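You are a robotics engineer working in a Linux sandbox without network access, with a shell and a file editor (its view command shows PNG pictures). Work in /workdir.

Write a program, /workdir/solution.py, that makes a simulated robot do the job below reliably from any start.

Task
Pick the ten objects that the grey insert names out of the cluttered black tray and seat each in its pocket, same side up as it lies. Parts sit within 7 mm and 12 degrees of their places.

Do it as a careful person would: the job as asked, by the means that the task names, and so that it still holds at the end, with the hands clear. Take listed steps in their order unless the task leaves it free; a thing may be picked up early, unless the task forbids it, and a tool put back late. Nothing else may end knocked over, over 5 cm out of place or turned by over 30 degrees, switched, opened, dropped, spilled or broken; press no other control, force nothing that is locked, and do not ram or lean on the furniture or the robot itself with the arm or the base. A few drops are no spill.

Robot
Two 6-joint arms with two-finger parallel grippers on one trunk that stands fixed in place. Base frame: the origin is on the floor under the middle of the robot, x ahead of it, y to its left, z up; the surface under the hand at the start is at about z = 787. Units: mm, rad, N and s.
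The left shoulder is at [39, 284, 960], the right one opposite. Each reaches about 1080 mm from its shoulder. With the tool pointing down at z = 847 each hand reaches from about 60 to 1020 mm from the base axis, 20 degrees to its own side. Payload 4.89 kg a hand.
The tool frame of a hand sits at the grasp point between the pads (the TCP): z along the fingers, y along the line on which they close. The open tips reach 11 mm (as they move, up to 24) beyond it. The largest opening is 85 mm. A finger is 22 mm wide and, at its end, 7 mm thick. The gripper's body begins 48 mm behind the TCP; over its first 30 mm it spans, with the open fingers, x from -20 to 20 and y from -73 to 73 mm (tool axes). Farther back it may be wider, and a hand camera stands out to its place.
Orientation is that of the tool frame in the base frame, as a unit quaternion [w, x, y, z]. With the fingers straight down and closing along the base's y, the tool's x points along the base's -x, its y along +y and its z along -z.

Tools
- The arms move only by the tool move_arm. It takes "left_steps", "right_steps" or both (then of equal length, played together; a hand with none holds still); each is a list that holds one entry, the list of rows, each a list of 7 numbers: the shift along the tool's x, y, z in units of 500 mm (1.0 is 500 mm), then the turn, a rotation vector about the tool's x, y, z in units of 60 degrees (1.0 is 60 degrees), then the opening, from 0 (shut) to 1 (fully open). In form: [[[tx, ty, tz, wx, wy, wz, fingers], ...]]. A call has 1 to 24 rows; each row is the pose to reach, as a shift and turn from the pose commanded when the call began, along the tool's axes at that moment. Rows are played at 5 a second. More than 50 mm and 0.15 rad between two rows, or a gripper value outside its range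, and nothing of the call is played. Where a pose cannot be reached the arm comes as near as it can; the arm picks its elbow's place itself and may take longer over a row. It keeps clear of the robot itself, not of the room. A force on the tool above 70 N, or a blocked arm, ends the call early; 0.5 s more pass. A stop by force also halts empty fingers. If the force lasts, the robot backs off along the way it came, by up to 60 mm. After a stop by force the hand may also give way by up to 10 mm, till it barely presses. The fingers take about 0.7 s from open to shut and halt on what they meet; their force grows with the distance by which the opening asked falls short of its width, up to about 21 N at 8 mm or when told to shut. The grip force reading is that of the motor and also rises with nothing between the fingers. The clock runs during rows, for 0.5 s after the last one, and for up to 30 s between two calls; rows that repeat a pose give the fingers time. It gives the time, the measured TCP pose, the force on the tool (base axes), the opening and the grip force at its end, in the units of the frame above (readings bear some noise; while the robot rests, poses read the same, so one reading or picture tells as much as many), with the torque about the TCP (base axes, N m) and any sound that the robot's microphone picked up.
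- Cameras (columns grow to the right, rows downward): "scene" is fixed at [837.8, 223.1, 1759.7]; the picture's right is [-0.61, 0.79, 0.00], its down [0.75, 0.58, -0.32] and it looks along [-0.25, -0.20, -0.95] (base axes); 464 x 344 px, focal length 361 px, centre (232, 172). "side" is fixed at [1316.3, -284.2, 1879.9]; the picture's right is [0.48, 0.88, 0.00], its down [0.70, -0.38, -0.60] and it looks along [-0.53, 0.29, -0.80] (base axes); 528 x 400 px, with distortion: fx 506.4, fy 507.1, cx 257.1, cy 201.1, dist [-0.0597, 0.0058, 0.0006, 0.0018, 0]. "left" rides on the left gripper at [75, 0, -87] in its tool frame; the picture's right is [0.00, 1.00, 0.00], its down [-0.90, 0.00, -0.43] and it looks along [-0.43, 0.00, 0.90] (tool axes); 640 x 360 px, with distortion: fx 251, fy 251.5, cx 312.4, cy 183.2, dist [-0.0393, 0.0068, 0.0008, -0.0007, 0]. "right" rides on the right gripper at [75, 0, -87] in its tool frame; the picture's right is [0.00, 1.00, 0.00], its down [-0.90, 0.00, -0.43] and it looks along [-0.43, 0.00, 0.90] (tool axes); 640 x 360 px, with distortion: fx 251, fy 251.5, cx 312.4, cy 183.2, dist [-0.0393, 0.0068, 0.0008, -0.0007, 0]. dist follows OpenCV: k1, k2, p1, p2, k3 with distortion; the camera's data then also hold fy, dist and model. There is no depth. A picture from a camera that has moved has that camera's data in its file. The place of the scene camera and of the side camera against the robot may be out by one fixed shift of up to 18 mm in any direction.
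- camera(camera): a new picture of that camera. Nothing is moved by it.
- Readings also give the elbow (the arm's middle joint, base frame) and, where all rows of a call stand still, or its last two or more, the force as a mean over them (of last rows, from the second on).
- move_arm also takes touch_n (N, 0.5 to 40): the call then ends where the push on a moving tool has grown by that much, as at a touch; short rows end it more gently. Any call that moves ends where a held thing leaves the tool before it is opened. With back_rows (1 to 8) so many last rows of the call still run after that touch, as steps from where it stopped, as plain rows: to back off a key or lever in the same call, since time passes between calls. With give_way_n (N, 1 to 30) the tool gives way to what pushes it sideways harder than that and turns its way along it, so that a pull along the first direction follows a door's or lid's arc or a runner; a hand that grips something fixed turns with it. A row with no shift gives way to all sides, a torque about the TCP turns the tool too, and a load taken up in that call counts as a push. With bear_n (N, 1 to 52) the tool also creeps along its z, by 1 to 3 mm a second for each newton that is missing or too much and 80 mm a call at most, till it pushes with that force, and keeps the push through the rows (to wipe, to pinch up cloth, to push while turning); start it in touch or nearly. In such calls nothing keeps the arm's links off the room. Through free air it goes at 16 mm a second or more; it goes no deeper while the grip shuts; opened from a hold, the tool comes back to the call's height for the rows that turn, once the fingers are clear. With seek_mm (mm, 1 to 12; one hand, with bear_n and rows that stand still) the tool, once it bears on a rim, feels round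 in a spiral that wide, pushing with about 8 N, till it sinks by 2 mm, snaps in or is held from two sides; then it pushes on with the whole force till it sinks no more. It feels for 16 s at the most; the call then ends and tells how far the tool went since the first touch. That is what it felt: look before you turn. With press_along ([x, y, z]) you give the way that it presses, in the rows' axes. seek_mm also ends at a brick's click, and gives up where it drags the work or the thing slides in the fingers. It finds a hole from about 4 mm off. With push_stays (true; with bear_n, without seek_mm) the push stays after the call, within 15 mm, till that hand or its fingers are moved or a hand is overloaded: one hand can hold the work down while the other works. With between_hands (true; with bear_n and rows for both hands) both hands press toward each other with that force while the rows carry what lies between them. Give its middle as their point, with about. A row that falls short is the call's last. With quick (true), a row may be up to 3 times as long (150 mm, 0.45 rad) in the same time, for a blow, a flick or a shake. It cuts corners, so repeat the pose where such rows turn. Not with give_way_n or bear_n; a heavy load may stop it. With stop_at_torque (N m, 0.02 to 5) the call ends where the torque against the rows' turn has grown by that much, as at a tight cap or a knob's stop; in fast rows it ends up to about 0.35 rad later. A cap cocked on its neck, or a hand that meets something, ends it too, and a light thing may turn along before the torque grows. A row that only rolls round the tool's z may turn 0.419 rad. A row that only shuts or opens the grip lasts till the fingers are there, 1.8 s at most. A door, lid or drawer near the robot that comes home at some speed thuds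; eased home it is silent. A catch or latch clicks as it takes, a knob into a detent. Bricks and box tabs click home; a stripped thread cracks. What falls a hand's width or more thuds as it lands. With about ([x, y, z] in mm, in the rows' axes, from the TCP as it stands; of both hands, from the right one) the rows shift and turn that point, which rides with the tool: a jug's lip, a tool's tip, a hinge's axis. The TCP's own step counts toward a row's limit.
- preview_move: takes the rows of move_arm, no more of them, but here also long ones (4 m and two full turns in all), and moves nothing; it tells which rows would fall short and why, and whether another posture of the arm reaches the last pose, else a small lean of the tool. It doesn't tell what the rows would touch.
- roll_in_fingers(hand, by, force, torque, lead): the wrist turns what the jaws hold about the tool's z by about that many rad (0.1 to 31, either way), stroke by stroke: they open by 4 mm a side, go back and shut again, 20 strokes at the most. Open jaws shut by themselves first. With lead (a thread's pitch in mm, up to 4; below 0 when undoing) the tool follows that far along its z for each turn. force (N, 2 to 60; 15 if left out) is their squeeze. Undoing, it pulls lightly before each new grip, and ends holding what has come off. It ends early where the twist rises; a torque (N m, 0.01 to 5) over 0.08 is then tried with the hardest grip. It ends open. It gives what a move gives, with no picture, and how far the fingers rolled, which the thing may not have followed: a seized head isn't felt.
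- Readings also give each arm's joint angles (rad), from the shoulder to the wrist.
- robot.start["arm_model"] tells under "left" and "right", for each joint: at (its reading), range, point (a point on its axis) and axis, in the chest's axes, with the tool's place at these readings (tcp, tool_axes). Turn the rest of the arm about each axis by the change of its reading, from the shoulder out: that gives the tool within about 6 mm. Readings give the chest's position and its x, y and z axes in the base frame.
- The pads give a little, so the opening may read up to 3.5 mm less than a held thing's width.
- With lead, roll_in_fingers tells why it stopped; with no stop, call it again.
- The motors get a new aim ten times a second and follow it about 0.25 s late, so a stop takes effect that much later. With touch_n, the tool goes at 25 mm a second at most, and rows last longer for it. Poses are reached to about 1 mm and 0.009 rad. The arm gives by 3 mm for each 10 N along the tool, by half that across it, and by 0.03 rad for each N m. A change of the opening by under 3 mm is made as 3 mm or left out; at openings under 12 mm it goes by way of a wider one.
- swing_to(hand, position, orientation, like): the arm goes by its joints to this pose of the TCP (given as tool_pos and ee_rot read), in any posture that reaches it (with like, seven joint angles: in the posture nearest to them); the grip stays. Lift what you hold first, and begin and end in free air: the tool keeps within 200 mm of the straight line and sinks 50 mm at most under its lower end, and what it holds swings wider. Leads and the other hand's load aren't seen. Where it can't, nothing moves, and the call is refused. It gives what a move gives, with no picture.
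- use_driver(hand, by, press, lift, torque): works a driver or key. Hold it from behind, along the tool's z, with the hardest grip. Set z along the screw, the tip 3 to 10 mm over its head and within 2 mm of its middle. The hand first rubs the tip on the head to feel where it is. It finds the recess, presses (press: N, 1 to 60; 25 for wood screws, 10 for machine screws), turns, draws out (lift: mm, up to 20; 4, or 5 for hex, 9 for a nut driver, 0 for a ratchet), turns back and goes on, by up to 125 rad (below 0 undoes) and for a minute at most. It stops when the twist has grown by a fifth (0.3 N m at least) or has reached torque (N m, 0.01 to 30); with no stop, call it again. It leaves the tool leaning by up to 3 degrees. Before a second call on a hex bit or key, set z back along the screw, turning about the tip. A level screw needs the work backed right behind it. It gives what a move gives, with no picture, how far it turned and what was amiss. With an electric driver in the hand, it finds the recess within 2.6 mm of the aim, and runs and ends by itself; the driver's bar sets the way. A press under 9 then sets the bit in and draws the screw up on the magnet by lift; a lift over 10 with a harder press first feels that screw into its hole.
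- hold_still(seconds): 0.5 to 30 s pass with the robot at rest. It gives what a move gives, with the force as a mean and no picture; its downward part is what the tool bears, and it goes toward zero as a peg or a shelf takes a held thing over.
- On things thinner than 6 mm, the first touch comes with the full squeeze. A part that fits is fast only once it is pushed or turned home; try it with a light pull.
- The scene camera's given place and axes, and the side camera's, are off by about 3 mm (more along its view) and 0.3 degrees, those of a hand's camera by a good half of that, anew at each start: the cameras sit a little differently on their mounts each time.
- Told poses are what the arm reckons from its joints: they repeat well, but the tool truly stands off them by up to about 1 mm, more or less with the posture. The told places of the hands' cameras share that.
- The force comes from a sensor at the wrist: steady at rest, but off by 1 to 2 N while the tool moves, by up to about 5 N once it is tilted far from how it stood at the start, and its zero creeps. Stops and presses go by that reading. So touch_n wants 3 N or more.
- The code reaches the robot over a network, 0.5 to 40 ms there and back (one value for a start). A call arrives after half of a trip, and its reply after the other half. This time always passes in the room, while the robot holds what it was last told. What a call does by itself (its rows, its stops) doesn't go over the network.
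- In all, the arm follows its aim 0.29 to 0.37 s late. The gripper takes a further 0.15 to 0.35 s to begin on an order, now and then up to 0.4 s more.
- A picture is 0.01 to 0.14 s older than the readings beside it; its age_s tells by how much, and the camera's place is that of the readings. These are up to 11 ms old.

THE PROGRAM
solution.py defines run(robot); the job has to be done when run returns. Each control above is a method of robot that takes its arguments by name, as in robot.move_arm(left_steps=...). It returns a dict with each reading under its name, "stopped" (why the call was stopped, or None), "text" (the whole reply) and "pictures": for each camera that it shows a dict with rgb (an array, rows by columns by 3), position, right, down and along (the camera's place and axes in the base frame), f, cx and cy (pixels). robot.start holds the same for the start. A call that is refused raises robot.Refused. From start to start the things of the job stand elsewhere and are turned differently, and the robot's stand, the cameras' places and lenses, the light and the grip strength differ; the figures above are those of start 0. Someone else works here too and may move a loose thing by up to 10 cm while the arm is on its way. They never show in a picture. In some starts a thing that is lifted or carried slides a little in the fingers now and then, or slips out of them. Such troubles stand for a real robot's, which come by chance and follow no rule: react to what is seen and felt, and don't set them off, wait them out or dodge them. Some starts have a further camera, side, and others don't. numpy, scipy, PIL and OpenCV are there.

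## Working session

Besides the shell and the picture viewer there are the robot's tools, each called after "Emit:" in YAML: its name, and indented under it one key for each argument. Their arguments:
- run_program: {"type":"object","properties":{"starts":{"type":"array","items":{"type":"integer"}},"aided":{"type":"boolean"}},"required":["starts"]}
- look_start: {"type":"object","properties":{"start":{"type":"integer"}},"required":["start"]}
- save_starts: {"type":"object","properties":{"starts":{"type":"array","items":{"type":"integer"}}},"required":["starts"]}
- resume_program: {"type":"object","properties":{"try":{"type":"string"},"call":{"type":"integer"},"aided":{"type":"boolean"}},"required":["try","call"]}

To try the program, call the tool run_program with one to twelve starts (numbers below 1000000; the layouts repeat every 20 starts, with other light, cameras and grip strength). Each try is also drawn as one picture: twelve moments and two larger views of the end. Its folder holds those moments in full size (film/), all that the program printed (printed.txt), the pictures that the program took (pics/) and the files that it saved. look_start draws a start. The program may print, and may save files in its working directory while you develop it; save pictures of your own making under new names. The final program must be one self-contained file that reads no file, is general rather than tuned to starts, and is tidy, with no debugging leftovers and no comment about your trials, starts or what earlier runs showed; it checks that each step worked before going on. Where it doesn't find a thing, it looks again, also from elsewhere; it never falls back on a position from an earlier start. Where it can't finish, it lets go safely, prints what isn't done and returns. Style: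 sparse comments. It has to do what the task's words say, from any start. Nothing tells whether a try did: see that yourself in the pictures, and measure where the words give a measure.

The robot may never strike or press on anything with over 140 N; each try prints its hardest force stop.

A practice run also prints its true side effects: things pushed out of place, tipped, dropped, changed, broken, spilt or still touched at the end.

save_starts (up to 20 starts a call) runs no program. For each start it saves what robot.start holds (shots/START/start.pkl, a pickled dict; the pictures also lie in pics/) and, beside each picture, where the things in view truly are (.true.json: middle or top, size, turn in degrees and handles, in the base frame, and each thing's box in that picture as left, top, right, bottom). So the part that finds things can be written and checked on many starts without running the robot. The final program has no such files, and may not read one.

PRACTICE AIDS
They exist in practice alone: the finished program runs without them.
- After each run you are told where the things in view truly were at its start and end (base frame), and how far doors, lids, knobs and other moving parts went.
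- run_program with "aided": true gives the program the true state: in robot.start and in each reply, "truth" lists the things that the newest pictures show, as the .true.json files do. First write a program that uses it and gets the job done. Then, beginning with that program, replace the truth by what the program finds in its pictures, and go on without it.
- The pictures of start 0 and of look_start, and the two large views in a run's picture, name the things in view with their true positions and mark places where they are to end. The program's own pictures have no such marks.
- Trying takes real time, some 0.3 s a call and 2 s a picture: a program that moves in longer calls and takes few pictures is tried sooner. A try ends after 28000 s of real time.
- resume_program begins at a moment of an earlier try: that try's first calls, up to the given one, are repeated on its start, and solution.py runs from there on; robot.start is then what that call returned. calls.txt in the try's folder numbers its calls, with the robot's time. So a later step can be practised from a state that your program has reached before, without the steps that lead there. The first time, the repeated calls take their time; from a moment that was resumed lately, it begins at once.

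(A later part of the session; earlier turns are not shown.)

```bash
cd /workdir && cat src/d_arm.py src/e_plan.py
```

```text
# ---------------------------------------------------------------- the arms

class Setback(Exception):
    """A step did not work."""


class Stuck(Setback):
    """Trying again is of no use until something else has changed."""


class Link:
    """The line to the robot, with its latest readings."""

    def __init__(self, robot):
        self.robot, self.readings, self.moves = robot, robot.start, 0

    def move(self, **arguments):
        self.moves += 1
        try:
            self.readings = self.robot.move_arm(**arguments)
        except self.robot.Refused as refusal:
            raise Setback(f"a move was refused: {refusal}") from refusal
        return self.readings["stopped"]

    def picture(self, camera):
        return self.robot.camera(camera=camera)["pictures"][camera]


class Arm:
    TRAVEL_Z, HIGH_Z = 935.0, 1080.0

    def __init__(self, link, side):
        self.link, self.side = link, side
        self.sign = 1 if side == "left" else -1
        self.shoulder = np.array([60, 420 * self.sign, 960.0])
        self.rest = pose((400, 540 * self.sign, 1120), DOWN)
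        self.mount = CAMERA_MOUNT
        self.opening = WIDEST

    @property
    def tool(self):
        w, x, y, z = self.link.readings[self.side + "_ee_rot"]
        return pose(self.link.readings[self.side + "_tool_pos"], Rotation.from_quat([x, y, z, w]).as_matrix())

    @property
    def width(self):
        return float(self.link.readings[self.side + "_gripper_width"])

    @property
    def parked(self):
        return np.linalg.norm(self.tool[:3, 3] - self.rest[:3, 3]) < 30

    def wrist(self, tools):
        """The wrist's place from the shoulder, and the bearing of the arm's plane."""
        wrist = tools[..., :3, 3] - 242 * tools[..., :3, 2] - self.shoulder
        aside = np.arcsin(134 / np.maximum(np.hypot(wrist[..., 0], wrist[..., 1]), 134))
        return wrist, np.arctan2(wrist[..., 1], wrist[..., 0]) + self.sign * aside

    def strain(self, tools):
        """How awkward each tool pose is for this arm; infinite where it is out of reach."""
        wrist, bearing = self.wrist(tools)
        outward = np.stack([np.cos(bearing), np.sin(bearing), 0 * bearing], -1)
        link = unit(np.cross(tools[..., :3, 2], np.cross(Z, outward)))
        forearm_end = wrist - 100 * link
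        radial, height = (forearm_end * outward).sum(-1), forearm_end[..., 2]
        stretch = np.hypot(radial, height)
        roll = np.arccos(np.clip(-(link * tools[..., :3, 0]).sum(-1), -1, 1))
        from_trunk = np.hypot(wrist[..., 0] + 20, np.maximum(np.abs(wrist[..., 1] + self.shoulder[1]) - 284, 0))
        possible = (stretch < 803) & (radial > 200) & (height > -40) & (roll < 2.7) & (from_trunk > 240)
        return np.where(possible, 0.8 * ramp(stretch, 770, 803) + 0.12 * roll ** 2, np.inf)

    def lean_and_heading(self, tool):
        lean = swing(-Z, tool[:3, 2])
        level = lean.T @ tool[:3, :3] @ DOWN
        bearing = self.wrist(tool)[1]
        return rotvec(lean), bearing + (np.arctan2(level[1, 0], level[0, 0]) - bearing + np.pi) % (2 * np.pi) - np.pi

    def between(self, start, end, step):
        """Poses from start to end that never wind the wrist past its stop."""
        (lean, heading), (end_lean, end_heading) = self.lean_and_heading(start), self.lean_and_heading(end)
        shift, tilt, twist = end[:3, 3] - start[:3, 3], end_lean - lean, end_heading - heading
        count = int(max(np.linalg.norm(shift) / step, (np.linalg.norm(tilt) + abs(twist)) / 0.12)) + 1
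        return [pose(start[:3, 3] + share * shift,
                     spin(lean + share * tilt) @ spin((heading + share * twist) * Z) @ DOWN)
                for share in np.arange(1, count + 1) / count]

    def play(self, poses, **options):
        origin = inverse(self.tool)
        rows = [np.r_[step[:3, 3] / 500, rotvec(step) / np.radians(60), self.opening / WIDEST].tolist()
                for step in (origin @ target for target in poses)]
        return self.link.move(**{self.side + "_steps": [rows]}, **options)

    def move(self, *waypoints, step=45, pause=0, **options):
        """Go through the waypoints. Returns False if a touch ended the move."""
        poses = [self.tool]
        for waypoint in waypoints:
            poses += self.between(poses[-1], waypoint, step)
        poses = poses[1:] + poses[-1:] * pause
        for first in range(0, len(poses), 24):
            stopped = self.play(poses[first:first + 24], **options)
            if stopped and "touch_n" in options:
                return False
            if stopped:
                raise Setback(stopped)
        if np.linalg.norm(self.tool[:3, 3] - poses[-1][:3, 3]) > (8 if "touch_n" in options else 35):
            raise Setback(f"the {self.side} hand did not get there")
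        return True

    def feel(self, *waypoints, force=4.0):
        return self.move(*waypoints, step=5, touch_n=force)

    def set_opening(self, opening):
        self.opening = float(np.clip(opening, 0, WIDEST))
        self.play([self.tool] * 3)

    def raised(self, tool, z):
        return shifted(tool, max(z - tool[2, 3], 0) * Z)

    def travel(self, target, opening=None):
        """Go over everything on the table to a pose in free air, and come to rest."""
        if self.tool[2, 3] < self.TRAVEL_Z - 15:
            self.move(self.raised(self.tool, self.TRAVEL_Z), step=25)
        self.opening = self.opening if opening is None else opening
        above = self.raised(target, self.HIGH_Z)
        if self.parked and target[2, 3] < self.HIGH_Z:
            self.move(shifted(above, 70 * unit(self.shoulder - above[:3, 3])), target, pause=2)
        else:
            self.move(target, pause=2)

    def park(self):
        if not self.parked:
            clear = self.raised(self.tool, self.TRAVEL_Z)
            inward = unit((self.shoulder - clear[:3, 3]) * (1, 1, 0))
            self.move(clear, self.raised(shifted(clear, 40 * inward), self.HIGH_Z), self.rest)

    def picture(self):
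        picture = self.link.picture(self.side)
        tool = pose(self.tool[:3, 3], View.told_pose(picture)[:3, :3] @ CAMERA_MOUNT[:3, :3].T)
        view = View(picture, tool @ self.mount)
        view.block([apply(tool, solid) for solid in finger_solids(round(min(self.width, WIDEST)))], 4)
        return view

    def tool_in(self, view):
        return view.camera @ inverse(self.mount)

    def calibrate(self):
        """Find how the camera sits on the hand from the outline of the open fingers."""
        view = self.picture()
        view.blocked[:] = 0
        fit = align(FINGERS, [view], self.tool_in(view) @ FINGER_PLANE, view.camera, (3, 3, 3, 0.15, 0.15, 0.15), 14)
        if fit.support > 0.55:
            self.mount = FINGER_PLANE @ inverse(fit.frame) @ view.camera
        return fit.support > 0.55

    def viewpoint(self, target, distance, slant=0.0):
        """The cost and tool pose of a look at a point, slanted sideways by so many degrees."""
        ray = turn(Y, -13) @ Z
        across = np.cross(target - self.shoulder, Z)
        options = []
        for tilt in (-8, 0, 10, 20, 30, 40):
            rotation = turn(across, tilt) @ turn(X, slant) @ DOWN
            tool = pose(target - rotation @ (distance * ray + CAMERA_MOUNT[:3, 3]), rotation)
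            tool = self.raised(tool, self.TRAVEL_Z + abs(slant))
            options.append((float(self.strain(tool)) + 0.04 * tilt, tool))
        return min(options, key=lambda option: option[0])


# ---------------------------------------------------------------- the scene, and how to move a part in it

@lru_cache(maxsize=None)
def pocket_chart():
    chart = np.zeros((300, 400), np.uint8)
    for pocket in POCKETS.values():
        cv2.fillPoly(chart, [np.round(pocket.outline + pocket.centre + INSERT_EDGE[2]).astype(np.int32)], 1)
    return grow(chart, 3)


class Scene:
    def __init__(self):
        self.insert = self.tray = None
        self.parts = {}

    def others(self, name):
        return [(SHAPES[other], frame) for other, frame in self.parts.items() if other != name]

    def place(self, name):
        return self.insert @ pose((*POCKETS[name].centre, POCKET_Z - INSERT_Z))

    def places(self, name):
        return [self.place(name) @ pose(rotation=turn(Z, heading))
                for heading in range(0, 360, SYMMETRY.get(name, 360))]

    def is_seated(self, name):
        distance, degrees = misfit(name, self.parts[name], self.place(name)) if name in self.parts else (np.inf, 0)
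        return distance < {PACK: 3.2, "stamp": 4.5}.get(name, 5.5) and degrees < 8

    def on_insert(self, frame):
        return self.beyond_insert(frame[:3, 3]) < 0

    def in_tray(self, point):
        return self.beyond_tray_floor(point) < 35

    def beyond_insert(self, points):
        return (np.abs(apply(inverse(self.insert), points)[..., :2]) - INSERT_EDGE[2]).max(-1)

    def beyond_tray_floor(self, points):
        x, y, _ = apply(inverse(self.tray), points).T
        return np.maximum(np.abs(x) - TRAY_FLOOR[0], np.abs(y) - TRAY_FLOOR[1] * (1 + TRAY_TAPER * x))

    def ground(self, points):
        """The height of the furniture under each point, with the pockets taken as filled."""
        insert, tray = self.beyond_insert(points), self.beyond_tray_floor(points)
        in_tray = np.clip(FLOOR_Z + tray / TRAY_SLOPE, FLOOR_Z, RIM_Z)
        return np.select([tray < 44, insert < 0, (insert < 60) | (tray < 75)], [in_tray, INSERT_Z, BOARD_Z], TABLE_Z)

    def above_ground(self, points):
        gaps = points[:, 2] - self.ground(points)
        tray = self.beyond_tray_floor(points)
        return np.where((tray > 0) & (tray < 30), 0.45 * gaps, gaps).min()

    def from_parts(self, points, without):
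        gaps = [gap_to(shape, frame, points) for shape, frame in self.others(without)]
        return min(gaps, default=Shape.MARGIN)

    def floor(self, points):
        """Like the ground, but with the pockets open and a little wider than they are."""
        x, y = np.clip(apply(inverse(self.insert), points)[..., :2] + INSERT_EDGE[2], 0, (399, 299)).astype(int).T
        return self.ground(points) - (INSERT_Z - POCKET_Z) * pocket_chart()[y, x].T

    def plausibility(self, name, frame):
        """From 0 for a pose in which a part would be sunk in something or afloat, to 1."""
        skin = apply(frame, SHAPES[name].skin)
        wall = np.abs(self.beyond_tray_floor(skin) - 25) < 25
        between = self.from_parts(skin, name)
        sunk = min(((skin[:, 2] - self.floor(skin)) * np.where(wall, 0.2, 1)).min(), 0.6 * between)
        afloat = ramp(min(self.above_ground(skin), between), 7, 14)
        return ramp(sunk, -12, -4) * (1 - afloat * (0.1 if self.in_tray(frame[:3, 3]) else 0.4))

    def above_clutter(self, points):
        """Unknown things may stand in the tray and round the insert."""
        insert, tray = self.beyond_insert(points), self.beyond_tray_floor(points)
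        risky = (tray < 0) | ((insert > 0) & (insert < 150) & (tray > 200))
        return (points[risky, 2] - CLUTTER_Z).min(initial=50)

    def stand(self, shape, point, attitude):
        frame = pose(point - attitude @ shape.middle, attitude)
        skin = apply(frame, np.vstack([shape.corners, shape.skin]))
        floor = FLOOR_Z if self.in_tray(point) else self.floor(skin)
        return shifted(frame, (floor - skin[:, 2]).max() * Z)


def gap_to(shape, frame, points):
    points = apply(inverse(frame), points)
    near = points[np.linalg.norm(points - shape.middle, axis=1) < shape.radius + Shape.MARGIN]
    return shape.distance(near).min(initial=Shape.MARGIN)


def lowest(name, frame):
    return apply(frame, SHAPES[name].corners)[:, 2].min()


def middle(name, frame):
    return apply(frame, SHAPES[name].middle)


def carry_lift(name, frame):
    return max(CLUTTER_Z + 12 - lowest(name, frame), 60) * Z


def misfit(name, frame, goal):
    """How far a part is from a pose, in mm and in degrees."""
    if name in ROUND:
        degrees = angle(frame[:3, 2], goal[:3, 2])
    else:
        degrees = min(np.degrees(np.linalg.norm(rotvec(turn(Z, heading) @ goal[:3, :3].T @ frame[:3, :3])))
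                      for heading in range(0, 360, SYMMETRY.get(name, 360)))
    return np.linalg.norm(middle(name, frame) - middle(name, goal)), degrees


def tilt_from(name, frame, attitude):
    """By how many degrees a part has to tip to have the same side up as in that attitude."""
    return min(angle(frame[2, :3], turn(Z, heading) @ attitude[2]) for heading in range(0, 360, SYMMETRY.get(name, 360)))


def turning_cost(frame, goal):
    return 0.6 * np.linalg.norm(rotvec(goal @ inverse(frame)))


def tightness(gap, roomy=7.0, limit=-0.5):
    return np.inf if gap < limit else 2.5 * ramp(gap, roomy, limit) ** 2


def holds(name, frame):
    """Each way to take the part as it lies: the grip, and the tool's pose in the part's frame."""
    found, up = {}, frame[2, :3]
    for grip in GRIPS[name]:
        for heading in range(0, 360, SYMMETRY.get(name, 360)):
            centre = turn(Z, heading) @ grip.centre
            for closing in turn(Z, heading) @ grip.axis * [[1], [-1]]:
                if abs(closing @ up) > 0.75:
                    continue
                down = unit(closing * (closing @ up) - up)
                for lean in np.radians([0, 8, -8, 16, -16, 24, -24, 32, -32, 42, -42, 52, -52]):
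                    along = np.cos(lean) * down + np.sin(lean) * np.cross(closing, down)
                    hold = pose(centre + along * (grip.depth - tip_length(grip.width)),
                                np.array([np.cross(closing, along), closing, along]).T)
                    found[(hold.round(3) + 0.0).tobytes()] = grip, hold
    return list(found.values())


Plan = namedtuple("Plan", "cost arm grip hold opening sidestep goal")


class Planner:
    """Chooses the arm, the hold and the way out for one part."""

    def __init__(self, scene, name, failed=()):
        self.scene, self.name, self.shape, self.failed = scene, name, SHAPES[name], failed

    def crowding(self, tool, opening):
        """The cost of coming straight down to this pose past the other parts and the clutter."""
        fingers, wrist = apply(tool, finger_points(opening)), apply(tool, WRIST_POINTS)
        swept = np.vstack([fingers, fingers + 12 * Z, fingers + 28 * Z, wrist])
        return (tightness(self.scene.from_parts(swept, self.name)) + tightness(self.scene.above_ground(wrist), 20, 4)
                + tightness(self.scene.above_clutter(wrist), 0, -22))

    def sidestep(self, frame):
        """The least level shift that frees the part from under others, or None."""
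        skin = apply(frame, self.shape.skin)
        lying = self.scene.from_parts(skin, self.name)
        for distance in (0, 10, 18, 26):
            options = []
            for shift in np.insert(polygon(distance, 16 if distance else 1), 2, 0, axis=1):
                rising = np.vstack([skin + shift + height * Z for height in (5, 12, 20, 32, 48)])
                sliding = np.vstack([skin + shift / 2, skin + shift]) + 2 * Z
                if distance == 0 or (self.scene.from_parts(sliding, self.name) > min(lying, 2) - 1
                                     and self.scene.above_ground(sliding) > -1):
                    options.append((self.scene.from_parts(rising, self.name), shift))
            gap, shift = max(options, key=lambda option: option[0], default=(-np.inf, None))
            if gap > (3 if distance else min(lying - 1.5, 1.5)):
                return shift
        return None

    def entry(self, frame, grip, hold):
        """The cost of reaching round the part, and the best opening for it."""
        tool, options = frame @ hold, []
        for margin, cost in ((15, 0), (11, 0.25), (8, 0.6)):
            opening = round(grip.width + margin)
            fingers = apply(tool, finger_points(opening))
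            cost += 1.6 * tightness(self.scene.above_ground(fingers), 5, -3)
            cost += tightness(gap_to(self.shape, frame, np.vstack([fingers, apply(tool, WRIST_POINTS)])), 2, -2)
            options.append((cost + self.crowding(tool, opening) if cost < np.inf else cost, opening))
            if options[-1][0] < 0.25:
                break
        return min(options)

    def release(self, goal, hold, width):
        """How far above the goal the fingers have to let go, and the cost of that."""
        tool, opening = goal @ hold, round(min(width + 10, WIDEST))
        short = max(1.5 - self.scene.above_ground(apply(tool, finger_points(round(width)))), 0)
        return short, 0.4 * tightness(11 - short, 8, 0) + self.crowding(shifted(tool, short * Z), opening)

    def plan(self, frame, goals, arms, limit):
        """The cheapest way to one of the (cost, pose) goals, if any costs less than the limit."""
        sidestep, options = self.sidestep(frame), holds(self.name, frame)
        if sidestep is None or not options or not goals:
            return None
        in_part = np.array([hold for _, hold in options])

        def effort(arm, at):
            tools = at @ in_part
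            tilt = np.degrees(np.arccos(np.clip(-tools[:, 2, 2], -1, 1)))
            return (np.maximum(arm.strain(tools), arm.strain(pose(carry_lift(self.name, at)) @ tools))
                    + np.where(tilt < 58, 0.01 * tilt + (tilt / 42) ** 2, np.inf))

        own = np.array([grip.cost + sum(2.5 for bad in self.failed if np.abs(bad - hold)[:3, :3].max() < 0.3
                                        and np.abs(bad - hold).max() < 5) for grip, hold in options])
        costs = np.array([own + effort(arm, frame)
                          + [cost + turning_cost(frame, goal) + effort(arm, goal) for cost, goal in goals]
                          for arm in arms])
        best, entries, releases = None, {}, 0
        for index in zip(*np.unravel_index(np.argsort(costs, axis=None), costs.shape)):
            if costs[index] >= limit or releases > 300:
                break
            arm, goal, (grip, hold) = arms[index[0]], goals[index[1]][1], options[index[2]]
            if index[2] not in entries:
                entries[index[2]] = self.entry(frame, grip, hold)
            cost, opening = entries[index[2]]
            cost += costs[index]
            if cost < limit:
                releases += 1
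                cost += self.release(goal, hold, grip.width)[1]
            if cost < limit:
                best, limit = Plan(cost, arm, grip, hold, opening, sidestep, goal), cost - 0.15
        return best


class PackPlanner(Planner):
    """The pack's card is too wide for the jaws. They come at a slant round its hanger edge, and as they shut and
    rise the card swings into line with them. It is set down far end first, and then nudged to the middle."""
    GRIP, OPENING = GRIPS[PACK][0], 36
    IN_LINE = np.array([Y, Z, X]).T
    DIPPED = pose((BLISTER[0] + 20, -1, 0), turn(Y, 36)) @ pose(-(BLISTER[0] + 27.5) * X)
    BACK = pose(-45 * Z)

    @classmethod
    def round_edge(cls, roll, slant=45):
        return (pose(cls.GRIP.centre, turn(Y, slant) @ cls.IN_LINE)
                @ pose((0, cls.OPENING / 2 - 3, cls.GRIP.depth - tip_length(cls.OPENING)), turn(Z, roll)))

    @classmethod
    def swung(cls, roll):
        return pose(cls.GRIP.centre, cls.IN_LINE) @ pose((cls.GRIP.depth - tip_length(0)) * Z, turn(Z, roll))

    def sidestep(self, frame):
        return -35 * frame[:3, 0] * self.scene.in_tray(frame[:3, 3])

    def plan(self, frame, goals, arms, limit):
        best, sidestep = None, self.sidestep(frame)
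        for roll, slant in product((0, 180), (45, 30, 15, 0)):
            hold = self.round_edge(roll, slant)
            tool = frame @ hold
            entry = tightness(self.scene.above_ground(apply(tool, finger_points(self.OPENING))), 5, -1)
            entry += max(self.crowding(shifted(tool, by), self.OPENING) for by in (0, sidestep + 10 * Z))
            entry += tightness(60 - angle(tool[:3, 2], -Z), 12, 0) + 0.01 * slant
            for arm, (cost, goal) in product(arms, goals):
                tools = np.array([tool, goal @ self.round_edge(roll), goal @ self.DIPPED @ self.swung(roll)])
                cost += entry + np.maximum(arm.strain(tools), arm.strain(pose(110 * Z) @ tools)).mean()
                cost += turning_cost(frame, goal) + (self.crowding(tools[1], self.OPENING) if cost < limit else 0)
                if cost < limit:
                    best, limit = Plan(cost, arm, self.GRIP, hold, self.OPENING, sidestep, goal), cost
        return best

    def nudge(self, frame, arms):
        """The arm and the two tool poses of a push with shut fingers on the card's edge, if it is near its place."""
        place = self.scene.place(PACK)
        lying = inverse(place) @ frame
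        off = (apply(lying, BLISTER * (1, 1, 0)) - BLISTER)[:2]
        if np.abs(off).max() > 24 or abs(rotvec(lying)[2]) > np.radians(7) or angle(lying[:3, 2], Z) > 25:
            return None
        axis = np.where(off > 4, 20 + off, np.abs(off)).argmax()
        way, along = -np.sign(off[axis]) * np.eye(3)[axis], np.eye(3)[1 - axis]
        best, limit = None, 12
        for arm, heading, aside in product(arms, range(0, 360, 90), (0, -10, 10)):
            rotation = turn(Z, heading) @ DOWN
            narrow = abs(rotation[:, 0] @ way)
            edge = CARD - way * CARD_SIZE / 2 + along * (BLISTER - CARD + aside)
            stand_off = tip_length(0) * Z - (6 + 5 * narrow) * way - 6 * Z
            end = place @ pose(edge + along * (*off, 0) + stand_off, rotation)
            start = shifted(end, place[:3, :3] @ way * (min((apply(lying, edge) - edge) @ way, 0) - 9))
            cost = (arm.strain(np.array([start, shifted(start, 80 * Z)])).max() + self.crowding(start, 0)
                    + 0.3 * narrow + 0.05 * abs(aside))
            if cost < limit:
                best, limit = (arm, start, end), cost
        return best
```

```bash
cd /workdir && sed -n 1,270p src/f_job.py
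```

```text
# ---------------------------------------------------------------- finding things

# Far pockets first; in the tray, each part frees the ones after it.
ORDER = ("spool", "cross", "statuette", "hex", "step block", "stamp", "figure", "tape", PACK, "connector")
PLAINEST_FIRST = ("figure", PACK, "hex", "spool", "step block", "statuette", "connector", "tape", "cross", "stamp")
GLIMPSED, SEEN, SURE = 0.42, 0.53, 0.7
SETTLED = (5, 5, 1, 1.5, 1.5, 5)


def is_upright(frame):
    return angle(frame[:3, 2], Z) < 20


@lru_cache(maxsize=None)
def ways_to_lie(name):
    """An attitude for each side, other than its top, that the part can rest on."""
    ways = [np.eye(3), turn(X, 180)]
    for up in SHAPES[name].rests:
        if min(tilt_from(name, swing(up, Z), way) for way in ways) > 18:
            ways.append(swing(up, Z))
    return ways[:1] + ways[2:]


@lru_cache(maxsize=None)
def attitudes_of(name, upright):
    period = SYMMETRY.get(name, 360)
    if upright:
        return np.array([turn(Z, heading) for heading in np.arange(0, period, 7.5)])
    leans = [turn(Y, tilt) @ turn(Z, roll) for tilt in range(15, 150, 15)
             for roll in np.arange(0, period, 15 / np.sin(np.radians(tilt)))]
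    return np.vstack([turn(Z, heading) @ np.array(ways_to_lie(name) + leans) for heading in range(0, 360, 15)])


def facing_its_barcode(views, frame):
    """The card's outline fits either way round; the barcode tells which is right."""
    barcode = plane_grid(np.arange(-18, -2, 2), np.arange(10, 37, 3), 0).reshape(-1, 3) + CARD
    turned = frame @ pose(CARD, turn(Z, 180)) @ pose(-CARD)
    return min((frame, turned), key=lambda at: sum(
        sample(np.maximum(view.colour("blue"), view.blocked), view.project(apply(at, barcode)), outside=1).sum()
        for view in views))


class Observer:
    """Keeps the scene up to date with the cameras."""

    def __init__(self, link, arms):
        self.link, self.arms, self.scene = link, arms, Scene()
        self.last_seen = {}
        self.first_survey = None

    def use(self, arm):
        for other in self.arms:
            if other is not arm:
                other.park()
        return arm

    def look(self, target, distance, slant=0.0, arms=None):
        options = [(*arm.viewpoint(np.array(target), distance, slant), arm) for arm in arms or self.arms]
        cost, tool, arm = min(options, key=lambda option: option[0] + option[2].parked)
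        if cost == np.inf:
            raise Stuck("no hand can look there")
        self.use(arm).travel(tool, WIDEST)
        return arm.picture()

    def sweep(self):
        """Pictures from high over the whole table."""
        for x, y in ((800, -300), (480, -300), (480, 0), (800, 0), (800, 300), (480, 300)):
            yield self.look((x, y, FLOOR_Z), 420)

    def find_furniture(self):
        views = []
        for camera, picture in self.link.readings["pictures"].items():
            views.append(View(picture))
            if camera in ("left", "right"):
                tool = views[-1].camera @ inverse(CAMERA_MOUNT)
                views[-1].block([apply(tool, solid) for solid in finger_solids(WIDEST)], 10)
        for again in (False, True):
            views = list(self.sweep()) if again else views
            insert, tray = find_insert(views), find_tray(views)
            if insert.support > 0.25:
                view = self.look(insert.frame[:3, 3], 380)
                insert = align(INSERT, [view], insert.frame, insert.frame, STANDING, 24)
            if insert.support > 0.6:
                self.scene.insert, self.scene.tray = insert.frame, tray.frame
                return
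        raise Stuck("the insert was not found")

    def front(self):
        """The x up to which the table is free of the tray and the insert."""
        return min(apply(frame, np.insert(edge, 2, 0, axis=1))[:, 0].min()
                   for frame, edge in ((self.scene.insert, INSERT_EDGE), (self.scene.tray, TRAY_EDGE))) - 30

    def calibrate(self, arm):
        for back, aside in ((130, 150), (170, 300), (90, 50)):
            position = (max(self.front() - back, 290), aside * arm.sign, 940)
            self.use(arm).travel(pose(position, turn(Y, 25) @ DOWN), WIDEST)
            if arm.calibrate():
                return

    def survey(self):
        """Find the tray and the parts in it."""
        scene, views = self.scene, []
        for arm in reversed(self.arms):
            if self.first_survey is None:
                self.calibrate(arm)
            for along in (-110, 40):
                target = np.r_[scene.tray[:2, 3], INSERT_Z] + (along, 90 * arm.sign, 0)
                views.append(self.look(target, 330, arms=[arm]))
        before, tray = scene.parts, find_tray(views)
        scene.parts = {name: frame for name, frame in before.items() if not scene.in_tray(frame[:3, 3])}
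        change = tray.frame @ inverse(scene.tray) if tray.support > GLIMPSED else pose()
        scene.tray = change @ scene.tray
        for name in PLAINEST_FIRST:
            if name not in scene.parts:
                guesses = [change @ before[name]] if name in before else []
                fit = self.search(name, views, scene.tray[:3, 3], 260, guesses, True)
                if fit.support > GLIMPSED:
                    scene.parts[name] = fit.frame
        self.first_survey = self.first_survey or (views, scene.tray, scene.others(None))

    def fit(self, name, views, guess, slack, reach=8):
        scene = self.scene
        if name in ROUND and is_upright(guess):
            slack = (*slack[:5], 0.01)
        in_the_way = [(shape, frame) for shape, frame in scene.others(name)
                      if apply(frame, shape.corners)[:, 2].max() > middle(name, guess)[2]]
        ground = INSERT_Z - 1 if scene.beyond_insert(middle(name, guess)) < -15 else 0
        fit = fit_shape(SHAPES[name], views, guess, slack, reach, in_the_way, ground=ground)
        if name == "tape" and misfit(name, fit.frame, scene.place(name))[0] < 8:
            # Its empty pocket is a red disc too.
            fit = fit._replace(support=fit.support ** 1.7)
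        return fit

    def settle(self, name, views, guess):
        """Fit a part freely, but take it to lie flat where that fits about as well."""
        scene, fit = self.scene, self.fit(name, views, guess, LOOSE, 14 if SHAPES[name].radius > 50 else 8)
        if fit.support < 0.3:
            return fit
        fit = self.fit(name, views, fit.frame, LOOSE, 4)
        ups = [turn(Z, heading) @ way[2] for way in ways_to_lie(name) for heading in range(0, 360, SYMMETRY.get(name, 360))]
        up = max((fit.frame[:3, :3] @ up for up in ups), key=lambda up: up[2])
        flat = scene.stand(SHAPES[name], middle(name, fit.frame), swing(up, Z) @ fit.frame[:3, :3])
        if max(misfit(name, flat, fit.frame)) < 16:
            lying = self.fit(name, views, flat, STANDING)
            fit = lying if lying.support > fit.support - 0.08 else fit
        return fit._replace(support=fit.support * scene.plausibility(name, fit.frame))

    def apart_from_clutter(self, name, fit):
        """Discount a fit to something else that has lain in the tray all along."""
        if self.first_survey is None or fit.support < GLIMPSED or not self.scene.in_tray(fit.frame[:3, 3]):
            return fit
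        views, tray, parts = self.first_survey
        then = tray @ inverse(self.scene.tray) @ fit.frame
        decoy = fit_shape(SHAPES[name], views, then, (1, 1, 0.5, 0.5, 0.5, 0.5), 4, parts)
        return fit._replace(support=fit.support - max(decoy.support - 0.15, 0))

    def search(self, name, views, point, reach, guesses=(), as_laid_out=False):
        """The best fit of a part within reach of a point; as laid out, it stands upright in the tray."""
        scene, shape = self.scene, SHAPES[name]

        def candidates():
            yield guesses
            marks = [(floor, scene.insert) for floor in POCKET_FLOORS]
            evidences = [evidence(view, shape, scene.others(name), marks) for view in views]
            steps = np.arange(-reach, reach, 6)
            space = np.stack([plane_grid(point[0] + steps, point[1] + steps, z)
                              for z in np.arange(TABLE_Z, CLUTTER_Z + (0 if as_laid_out else 30), 6)], 2)
            cells = space.reshape(-1, 3)
            free = (cells[:, 2] > scene.floor(cells)) & (scene.in_tray(cells) | (not as_laid_out))
            for rank, blob in enumerate(blobs(views, evidences, shape, space, free.reshape(space.shape[:3]))[:14]):
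                for upright, count in [(True, 3)] + [(False, 5)] * (rank < 6 and not as_laid_out):
                    distinct = []
                    for frame in propose(views, evidences, shape, blob, attitudes_of(name, upright)):
                        if len(distinct) < count and all(max(misfit(name, frame, known)) > 25 for known in distinct):
                            distinct.append(frame)
                    yield [scene.stand(shape, middle(name, frame), frame[:3, :3]) if upright else frame
                           for frame in distinct]

        best = Fit(None, 0.0)
        for frames in candidates():
            for frame in frames:
                fit = self.fit(name, views, frame, STANDING) if as_laid_out else self.settle(name, views, frame)
                if fit.support > best.support + 0.02:
                    best = max(best, self.apart_from_clutter(name, fit), key=lambda one: one.support)
            if best.support > (SURE if as_laid_out else SURE + 0.08):
                break
        if name == PACK and best.support > 0:
            best = best._replace(frame=facing_its_barcode(views, best.frame))
        return best

    def examine(self, name, point, guesses=()):
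        """Look for a part near a point from two sides. Notes its pose if it is there."""
        views = [self.look(point, 300, slant) for slant in (-20, 20)]
        fit = self.search(name, views, point, 220, guesses)
        if fit.support > 0.3 and (fit.support < SURE or np.linalg.norm(middle(name, fit.frame) - point) > 70):
            point = middle(name, fit.frame)
            views += [self.look(point, 230, slant) for slant in (24, -24)]
            fit = self.search(name, views, point, 150, [fit.frame])
        if fit.support > SEEN:
            self.scene.parts[name] = fit.frame
        return fit.support > SEEN

    def locate(self, name):
        if name in self.last_seen and self.examine(name, self.last_seen[name]):
            return
        self.survey()
        if name not in self.scene.parts:
            fit = self.search(name, list(self.sweep()), (700, 0), 600)
            if fit.support < 0.3 or not self.examine(name, middle(name, fit.frame), [fit.frame]):
                raise Stuck("it was not found")

    def lose_sight_of(self, name, point):
        self.scene.parts.pop(name, None)
        self.last_seen[name] = np.r_[point[:2], INSERT_Z]

    def check(self, name, views, expected, slack=SETTLED):
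        """See where a part lies. Returns whether that is where it was expected."""
        fit = self.fit(name, views, expected, slack)
        self.scene.parts[name] = fit.frame
        if fit.support > SEEN and max(misfit(name, fit.frame, expected)) < (12 if name == PACK else 5):
            return True
        self.lose_sight_of(name, middle(name, expected))
        self.examine(name, self.last_seen[name], [expected, fit.frame])
        return False

    def in_hand(self, name, arm, view, held):
        """The held part's pose in the tool frame, as the hand's camera shows it."""
        pads = arm.tool_in(view) @ pose((0, 0, tip_length(arm.width) - 8))
        best = Fit(arm.tool_in(view) @ held, 0.2)
        for slid, pitch in ((0, 0), (7, 0), (3, 15), (3, -15), (3, 30), (3, -30)):
            guess = pads @ pose(slid * Z, turn(Y, pitch)) @ inverse(pads) @ arm.tool_in(view) @ held
            fit = fit_shape(SHAPES[name], [view], guess, (3, 0.4, 3, 1.2, 3, 1.2), 14, pivot=pads)
            best = fit if fit.support > best.support + 0.12 else best
            if best.support > SURE:
                break
        return inverse(arm.tool_in(view)) @ best.frame

    def refit_insert(self, views, in_the_way=()):
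        """Bring the insert's pose up to date. Returns how it has moved."""
        scene = self.scene
        fit = align(INSERT, views, scene.insert, scene.insert, STANDING, 8, [*scene.others(None), *in_the_way])
        if fit.support < 0.55:
            rough = find_insert([*views, View(self.link.picture("scene"))]).frame
            fit = max(fit, align(INSERT, views, rough, rough, STANDING, 24, in_the_way), key=lambda one: one.support)
            if fit.support < GLIMPSED:
                raise Setback("the insert is out of sight")
        change = fit.frame @ inverse(scene.insert)
        scene.parts = {name: change @ frame if scene.on_insert(frame) else frame for name, frame in scene.parts.items()}
        scene.insert = fit.frame
        return change

    def bare_spot(self, near, radius=85):
        """A place on the table where nothing lies."""
        view = self.look(near, 330)
        _, saturation, value = view.hsv
        disc = np.insert(np.vstack([polygon(r, 60) for r in np.arange(0, radius, 6)]), 2, 0, axis=1)
        for offset in sorted(plane_grid(np.arange(-40, 41, 20), np.arange(-200, 201, 25), 0).reshape(-1, 3),
                             key=np.linalg.norm):
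            pixels = view.project(near + offset + disc)
            shades = sample(value, pixels)
            if (sample(saturation, pixels).max() < 0.25 and 0.45 * np.median(shades) < shades.min()
                    and shades.max() < 1.8 * np.median(shades)):
                return near + offset
        return None

    def review(self):
        """Look the insert over and see where each part on it lies."""
        scene = self.scene
```

```bash
cd /workdir && sed -n 270,505p src/f_job.py
```

```text
        scene = self.scene
        views = [self.look(apply(scene.insert, (x, y, 0)), 290) for x, y in ((90, 50), (90, -60), (-90, 0))]
        self.refit_insert(views)
        for name in ORDER:
            if scene.is_seated(name):
                self.check(name, views, scene.parts[name])


# ---------------------------------------------------------------- the job

class Job:
    MOST_MOVES = 700

    def __init__(self, robot):
        self.link = Link(robot)
        self.arms = [Arm(self.link, "left"), Arm(self.link, "right")]
        self.eyes = Observer(self.link, self.arms)
        self.scene = self.eyes.scene
        self.failed_holds = {name: [] for name in ORDER}

    def plan(self, name):
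        """A plan that takes the part to its pocket, or first to the table if that is much easier."""
        scene, frame = self.scene, self.scene.parts[name]
        planner = (PackPlanner if name == PACK else Planner)(scene, name, self.failed_holds[name])
        places = [(0, place) for place in scene.places(name)]
        direct = planner.plan(frame, places, self.arms, 14)

        def by_way_of(spot):
            goals = list(places)
            lying = min((way[0] for way in ways_to_lie(name)), key=lambda attitude: tilt_from(name, frame, attitude))
            for attitude in [np.eye(3)] + [lying] * (name != PACK and not is_upright(lying)):
                period = SYMMETRY.get(name, 360) if is_upright(attitude) else 360
                stops = [scene.stand(SHAPES[name], spot, turn(Z, heading) @ attitude) for heading in range(0, period, 30)]
                onward = [planner.plan(stop, goals, self.arms, 14) for stop in stops]
                goals += [(plan.cost + 1, stop @ pose(rotation=turn(Z, heading))) for plan, stop in zip(onward, stops)
                          if plan for heading in range(0, 360, SYMMETRY.get(name, 360))]
            return planner.plan(frame, goals[len(places):], self.arms, direct.cost if direct else 22)

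        best, spot = direct, np.array([np.clip(self.eyes.front() - 110, 340, 480), 0, TABLE_Z])
        if (direct is None or direct.cost > 3.5) and planner.sidestep(frame) is not None and by_way_of(spot):
            spot = self.eyes.bare_spot(spot)
            best = (spot is not None and by_way_of(spot)) or direct
        if best is None:
            raise Stuck("there is no room to take it")
        return best

    def approach(self, name, plan):
        """Bring the hand over the part, and make sure that it is still there."""
        arm, frame = self.eyes.use(plan.arm), self.scene.parts[name]
        arm.travel(arm.raised(shifted(frame @ plan.hold, 70 * Z), arm.TRAVEL_Z), plan.opening)
        view = arm.picture()
        fit = self.eyes.fit(name, [view], frame, STANDING)
        if fit.support > GLIMPSED and max(misfit(name, fit.frame, frame)) < 5:
            self.scene.parts[name] = fit.frame
            return
        self.eyes.lose_sight_of(name, middle(name, frame))
        found = self.eyes.examine(name, self.eyes.last_seen[name], [frame, fit.frame])
        if found and self.scene.in_tray(frame[:3, 3]) and misfit(name, self.scene.parts[name], frame)[0] > 12:
            self.eyes.survey()
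        raise Setback("it is not where it seemed to be")

    def grasp(self, name, plan):
        """Close the fingers on the part. Returns its pose in the tool frame."""
        arm, frame = plan.arm, self.scene.parts[name]
        tool = frame @ plan.hold
        self.eyes.lose_sight_of(name, middle(name, frame))
        arm.feel(arm.raised(tool, arm.tool[2, 3] - 10), tool, force=5)
        if arm.tool[2, 3] - tool[2, 3] < 0.5 * plan.grip.depth + 1:
            arm.set_opening(0)
            if abs(arm.width - plan.grip.width) < 2.5 + 0.1 * plan.grip.width:
                held = inverse(arm.tool) @ frame
                held[1, 3] = inverse(plan.hold)[1, 3]
                return pose(held[:3, 3], plan.hold[:3, :3].T)
            arm.set_opening(plan.opening)
        self.failed_holds[name].append(plan.hold)
        raise Setback("the fingers did not get round it")

    def lower(self, name, arm, held, goal):
        """Lower the held part until it rests at the goal, feeling round for a pocket's opening."""
        short = Planner(self.scene, name).release(goal, inverse(held), arm.width)[0]
        tool = goal @ inverse(held)
        rim = self.scene.ground(middle(name, goal)) - lowest(name, goal)
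        arm.move(shifted(tool, (rim + 14) * Z), step=25)
        for nudge in [np.zeros(3)] + [side * 2.2 * axis for axis in (X, Y) for side in (1, -1)]:
            above = shifted(tool, nudge + (rim + 4) * Z)
            arm.feel(above, shifted(tool, nudge + (short - 1.5) * Z))
            if arm.tool[2, 3] - tool[2, 3] < max(rim - 8, short + 1.5, 5):
                return True
            arm.move(above)
            if arm.width < 3:
                break
        return False

    def deliver(self, name, plan, held):
        arm, goal = plan.arm, plan.goal
        for _ in range(3):
            arm.travel(shifted(goal @ inverse(held), carry_lift(name, goal)))
            if arm.width < 3:
                raise Setback("it slipped out of the fingers")
            view, aimed = arm.picture(), goal
            held = self.eyes.in_hand(name, arm, view, held)
            if self.scene.on_insert(goal):
                goal = self.eyes.refit_insert([view], [(SHAPES[name], arm.tool_in(view) @ held)]) @ goal
            if misfit(name, goal, aimed)[0] < 8 and self.lower(name, arm, held, goal):
                return goal
        raise Setback("it does not go in")

    def let_go(self, arm):
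        arm.set_opening(arm.width + 10)
        arm.move(shifted(arm.tool, 25 * Z), arm.raised(shifted(arm.tool, 80 * Z), arm.TRAVEL_Z), step=25, pause=2)

    def put_back(self, name, arm, above, tool):
        """Return whatever the hand still holds to where it was taken."""
        arm.set_opening(0)
        if arm.width > (0.4 if name == PACK else 3):
            with suppress(Setback):
                arm.travel(above)
            with suppress(Setback):
                arm.feel(shifted(arm.tool, (tool[2, 3] - arm.tool[2, 3] - 4) * Z))
            self.let_go(arm)
        self.eyes.lose_sight_of(name, arm.tool[:3, 3])

    def transfer(self, name):
        plan = self.plan(name)
        self.approach(name, plan)
        arm, frame = plan.arm, self.scene.parts[name]
        held = self.grasp(name, plan)
        freed = shifted(arm.tool, plan.sidestep + 2 * Z)
        lifted = shifted(freed, carry_lift(name, frame))
        try:
            if plan.sidestep.any():
                arm.move(shifted(arm.tool, 2 * Z), freed, step=6)
            arm.move(lifted, step=18)
            goal = self.deliver(name, plan, held)
        except Setback:
            self.put_back(name, arm, lifted, freed)
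            raise
        self.let_go(arm)
        self.failed_holds[name].clear()
        self.eyes.check(name, [arm.picture()], goal)

    def pinch(self, plan):
        arm, frame = plan.arm, self.scene.parts[PACK]
        tool = frame @ plan.hold
        self.eyes.lose_sight_of(PACK, frame[:3, 3])
        arm.feel(tool @ PackPlanner.BACK, tool, force=5)
        if np.linalg.norm(arm.tool[:3, 3] - tool[:3, 3]) > 8:
            arm.move(arm.tool @ PackPlanner.BACK, step=10)
            raise Setback("the fingers did not get round the card")
        arm.set_opening(0)

    def deliver_pack(self, arm, held, goal):
        arm.travel(shifted(goal @ PackPlanner.DIPPED @ inverse(held), 100 * Z))
        if self.scene.on_insert(goal):
            view = arm.picture()
            goal = self.eyes.refit_insert([view], [(SHAPES[PACK], arm.tool_in(view) @ held)]) @ goal
        dipped = goal @ PackPlanner.DIPPED @ inverse(held)
        arm.move(shifted(dipped, 90 * Z), shifted(dipped, 30 * Z), step=25)
        arm.feel(shifted(dipped, 2 * Z), force=3)
        return goal

    def transfer_pack(self):
        plan = self.plan(PACK)
        self.approach(PACK, plan)
        self.pinch(plan)
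        arm, roll = plan.arm, 0 if plan.hold[1, 0] > 0 else 180
        drawn = shifted(arm.tool, 10 * Z + plan.sidestep)
        lifted = shifted(drawn, 130 * Z)
        try:
            arm.move(drawn, step=6)
            arm.move(lifted, step=18)
            if not 0.4 < arm.width < 4:
                raise Setback("the card is not in the fingers")
            goal = self.deliver_pack(arm, inverse(PackPlanner.swung(roll)), plan.goal)
        except Setback:
            self.put_back(PACK, arm, lifted, drawn)
            raise
        self.eyes.lose_sight_of(PACK, goal[:3, 3])
        arm.set_opening(plan.opening)
        arm.feel(goal @ pose(-6 * X) @ PackPlanner.round_edge(roll))
        arm.move(arm.tool @ PackPlanner.BACK, step=10)
        self.eyes.check(PACK, [self.eyes.look(middle(PACK, goal), 230, arms=[arm])], goal @ pose(-6 * X))

    def nudge_pack(self, arm, start, end):
        self.eyes.use(arm).travel(arm.raised(start, arm.TRAVEL_Z), 0)
        if arm.feel(start):
            arm.move(end, step=2, pause=1, touch_n=3.5)
            arm.move(shifted(arm.tool, 4 * unit(start[:3, 3] - end[:3, 3])), step=2)
        place = self.scene.place(PACK)
        views = [self.eyes.look(middle(PACK, place), 230, arms=[arm])]
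        self.eyes.refit_insert(views)
        self.eyes.check(PACK, views, self.scene.place(PACK))

    def seat(self, name):
        scene = self.scene
        for _ in range(7):
            if scene.is_seated(name) or self.link.moves > self.MOST_MOVES:
                return
            try:
                if name not in scene.parts:
                    self.eyes.locate(name)
                elif name != PACK:
                    self.transfer(name)
                else:
                    nudge = PackPlanner(scene, PACK).nudge(scene.parts[PACK], self.arms)
                    self.nudge_pack(*nudge) if nudge else self.transfer_pack()
            except Setback as setback:
                print(f"{name}: {setback}")
                if isinstance(setback, Stuck):
                    return

    def work(self):
        self.eyes.find_furniture()
        self.eyes.survey()
        for _ in range(3):
            for name in ORDER:
                self.seat(name)
            self.eyes.review()
            if all(self.scene.is_seated(name) for name in ORDER):
                return
            for name in ORDER:
                if name in self.scene.parts and not self.scene.is_seated(name):
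                    self.eyes.lose_sight_of(name, middle(name, self.scene.parts[name]))


def run(robot):
    job = Job(robot)
    try:
        job.work()
    except Setback as setback:
        print(f"Stopped: {setback}")
    for arm in job.arms:
        with suppress(Setback):
            arm.park()
    missing = [name for name in ORDER if not job.scene.is_seated(name)]
    print("Not seated: " + ", ".join(missing) if missing else "All ten parts are seated.")
```

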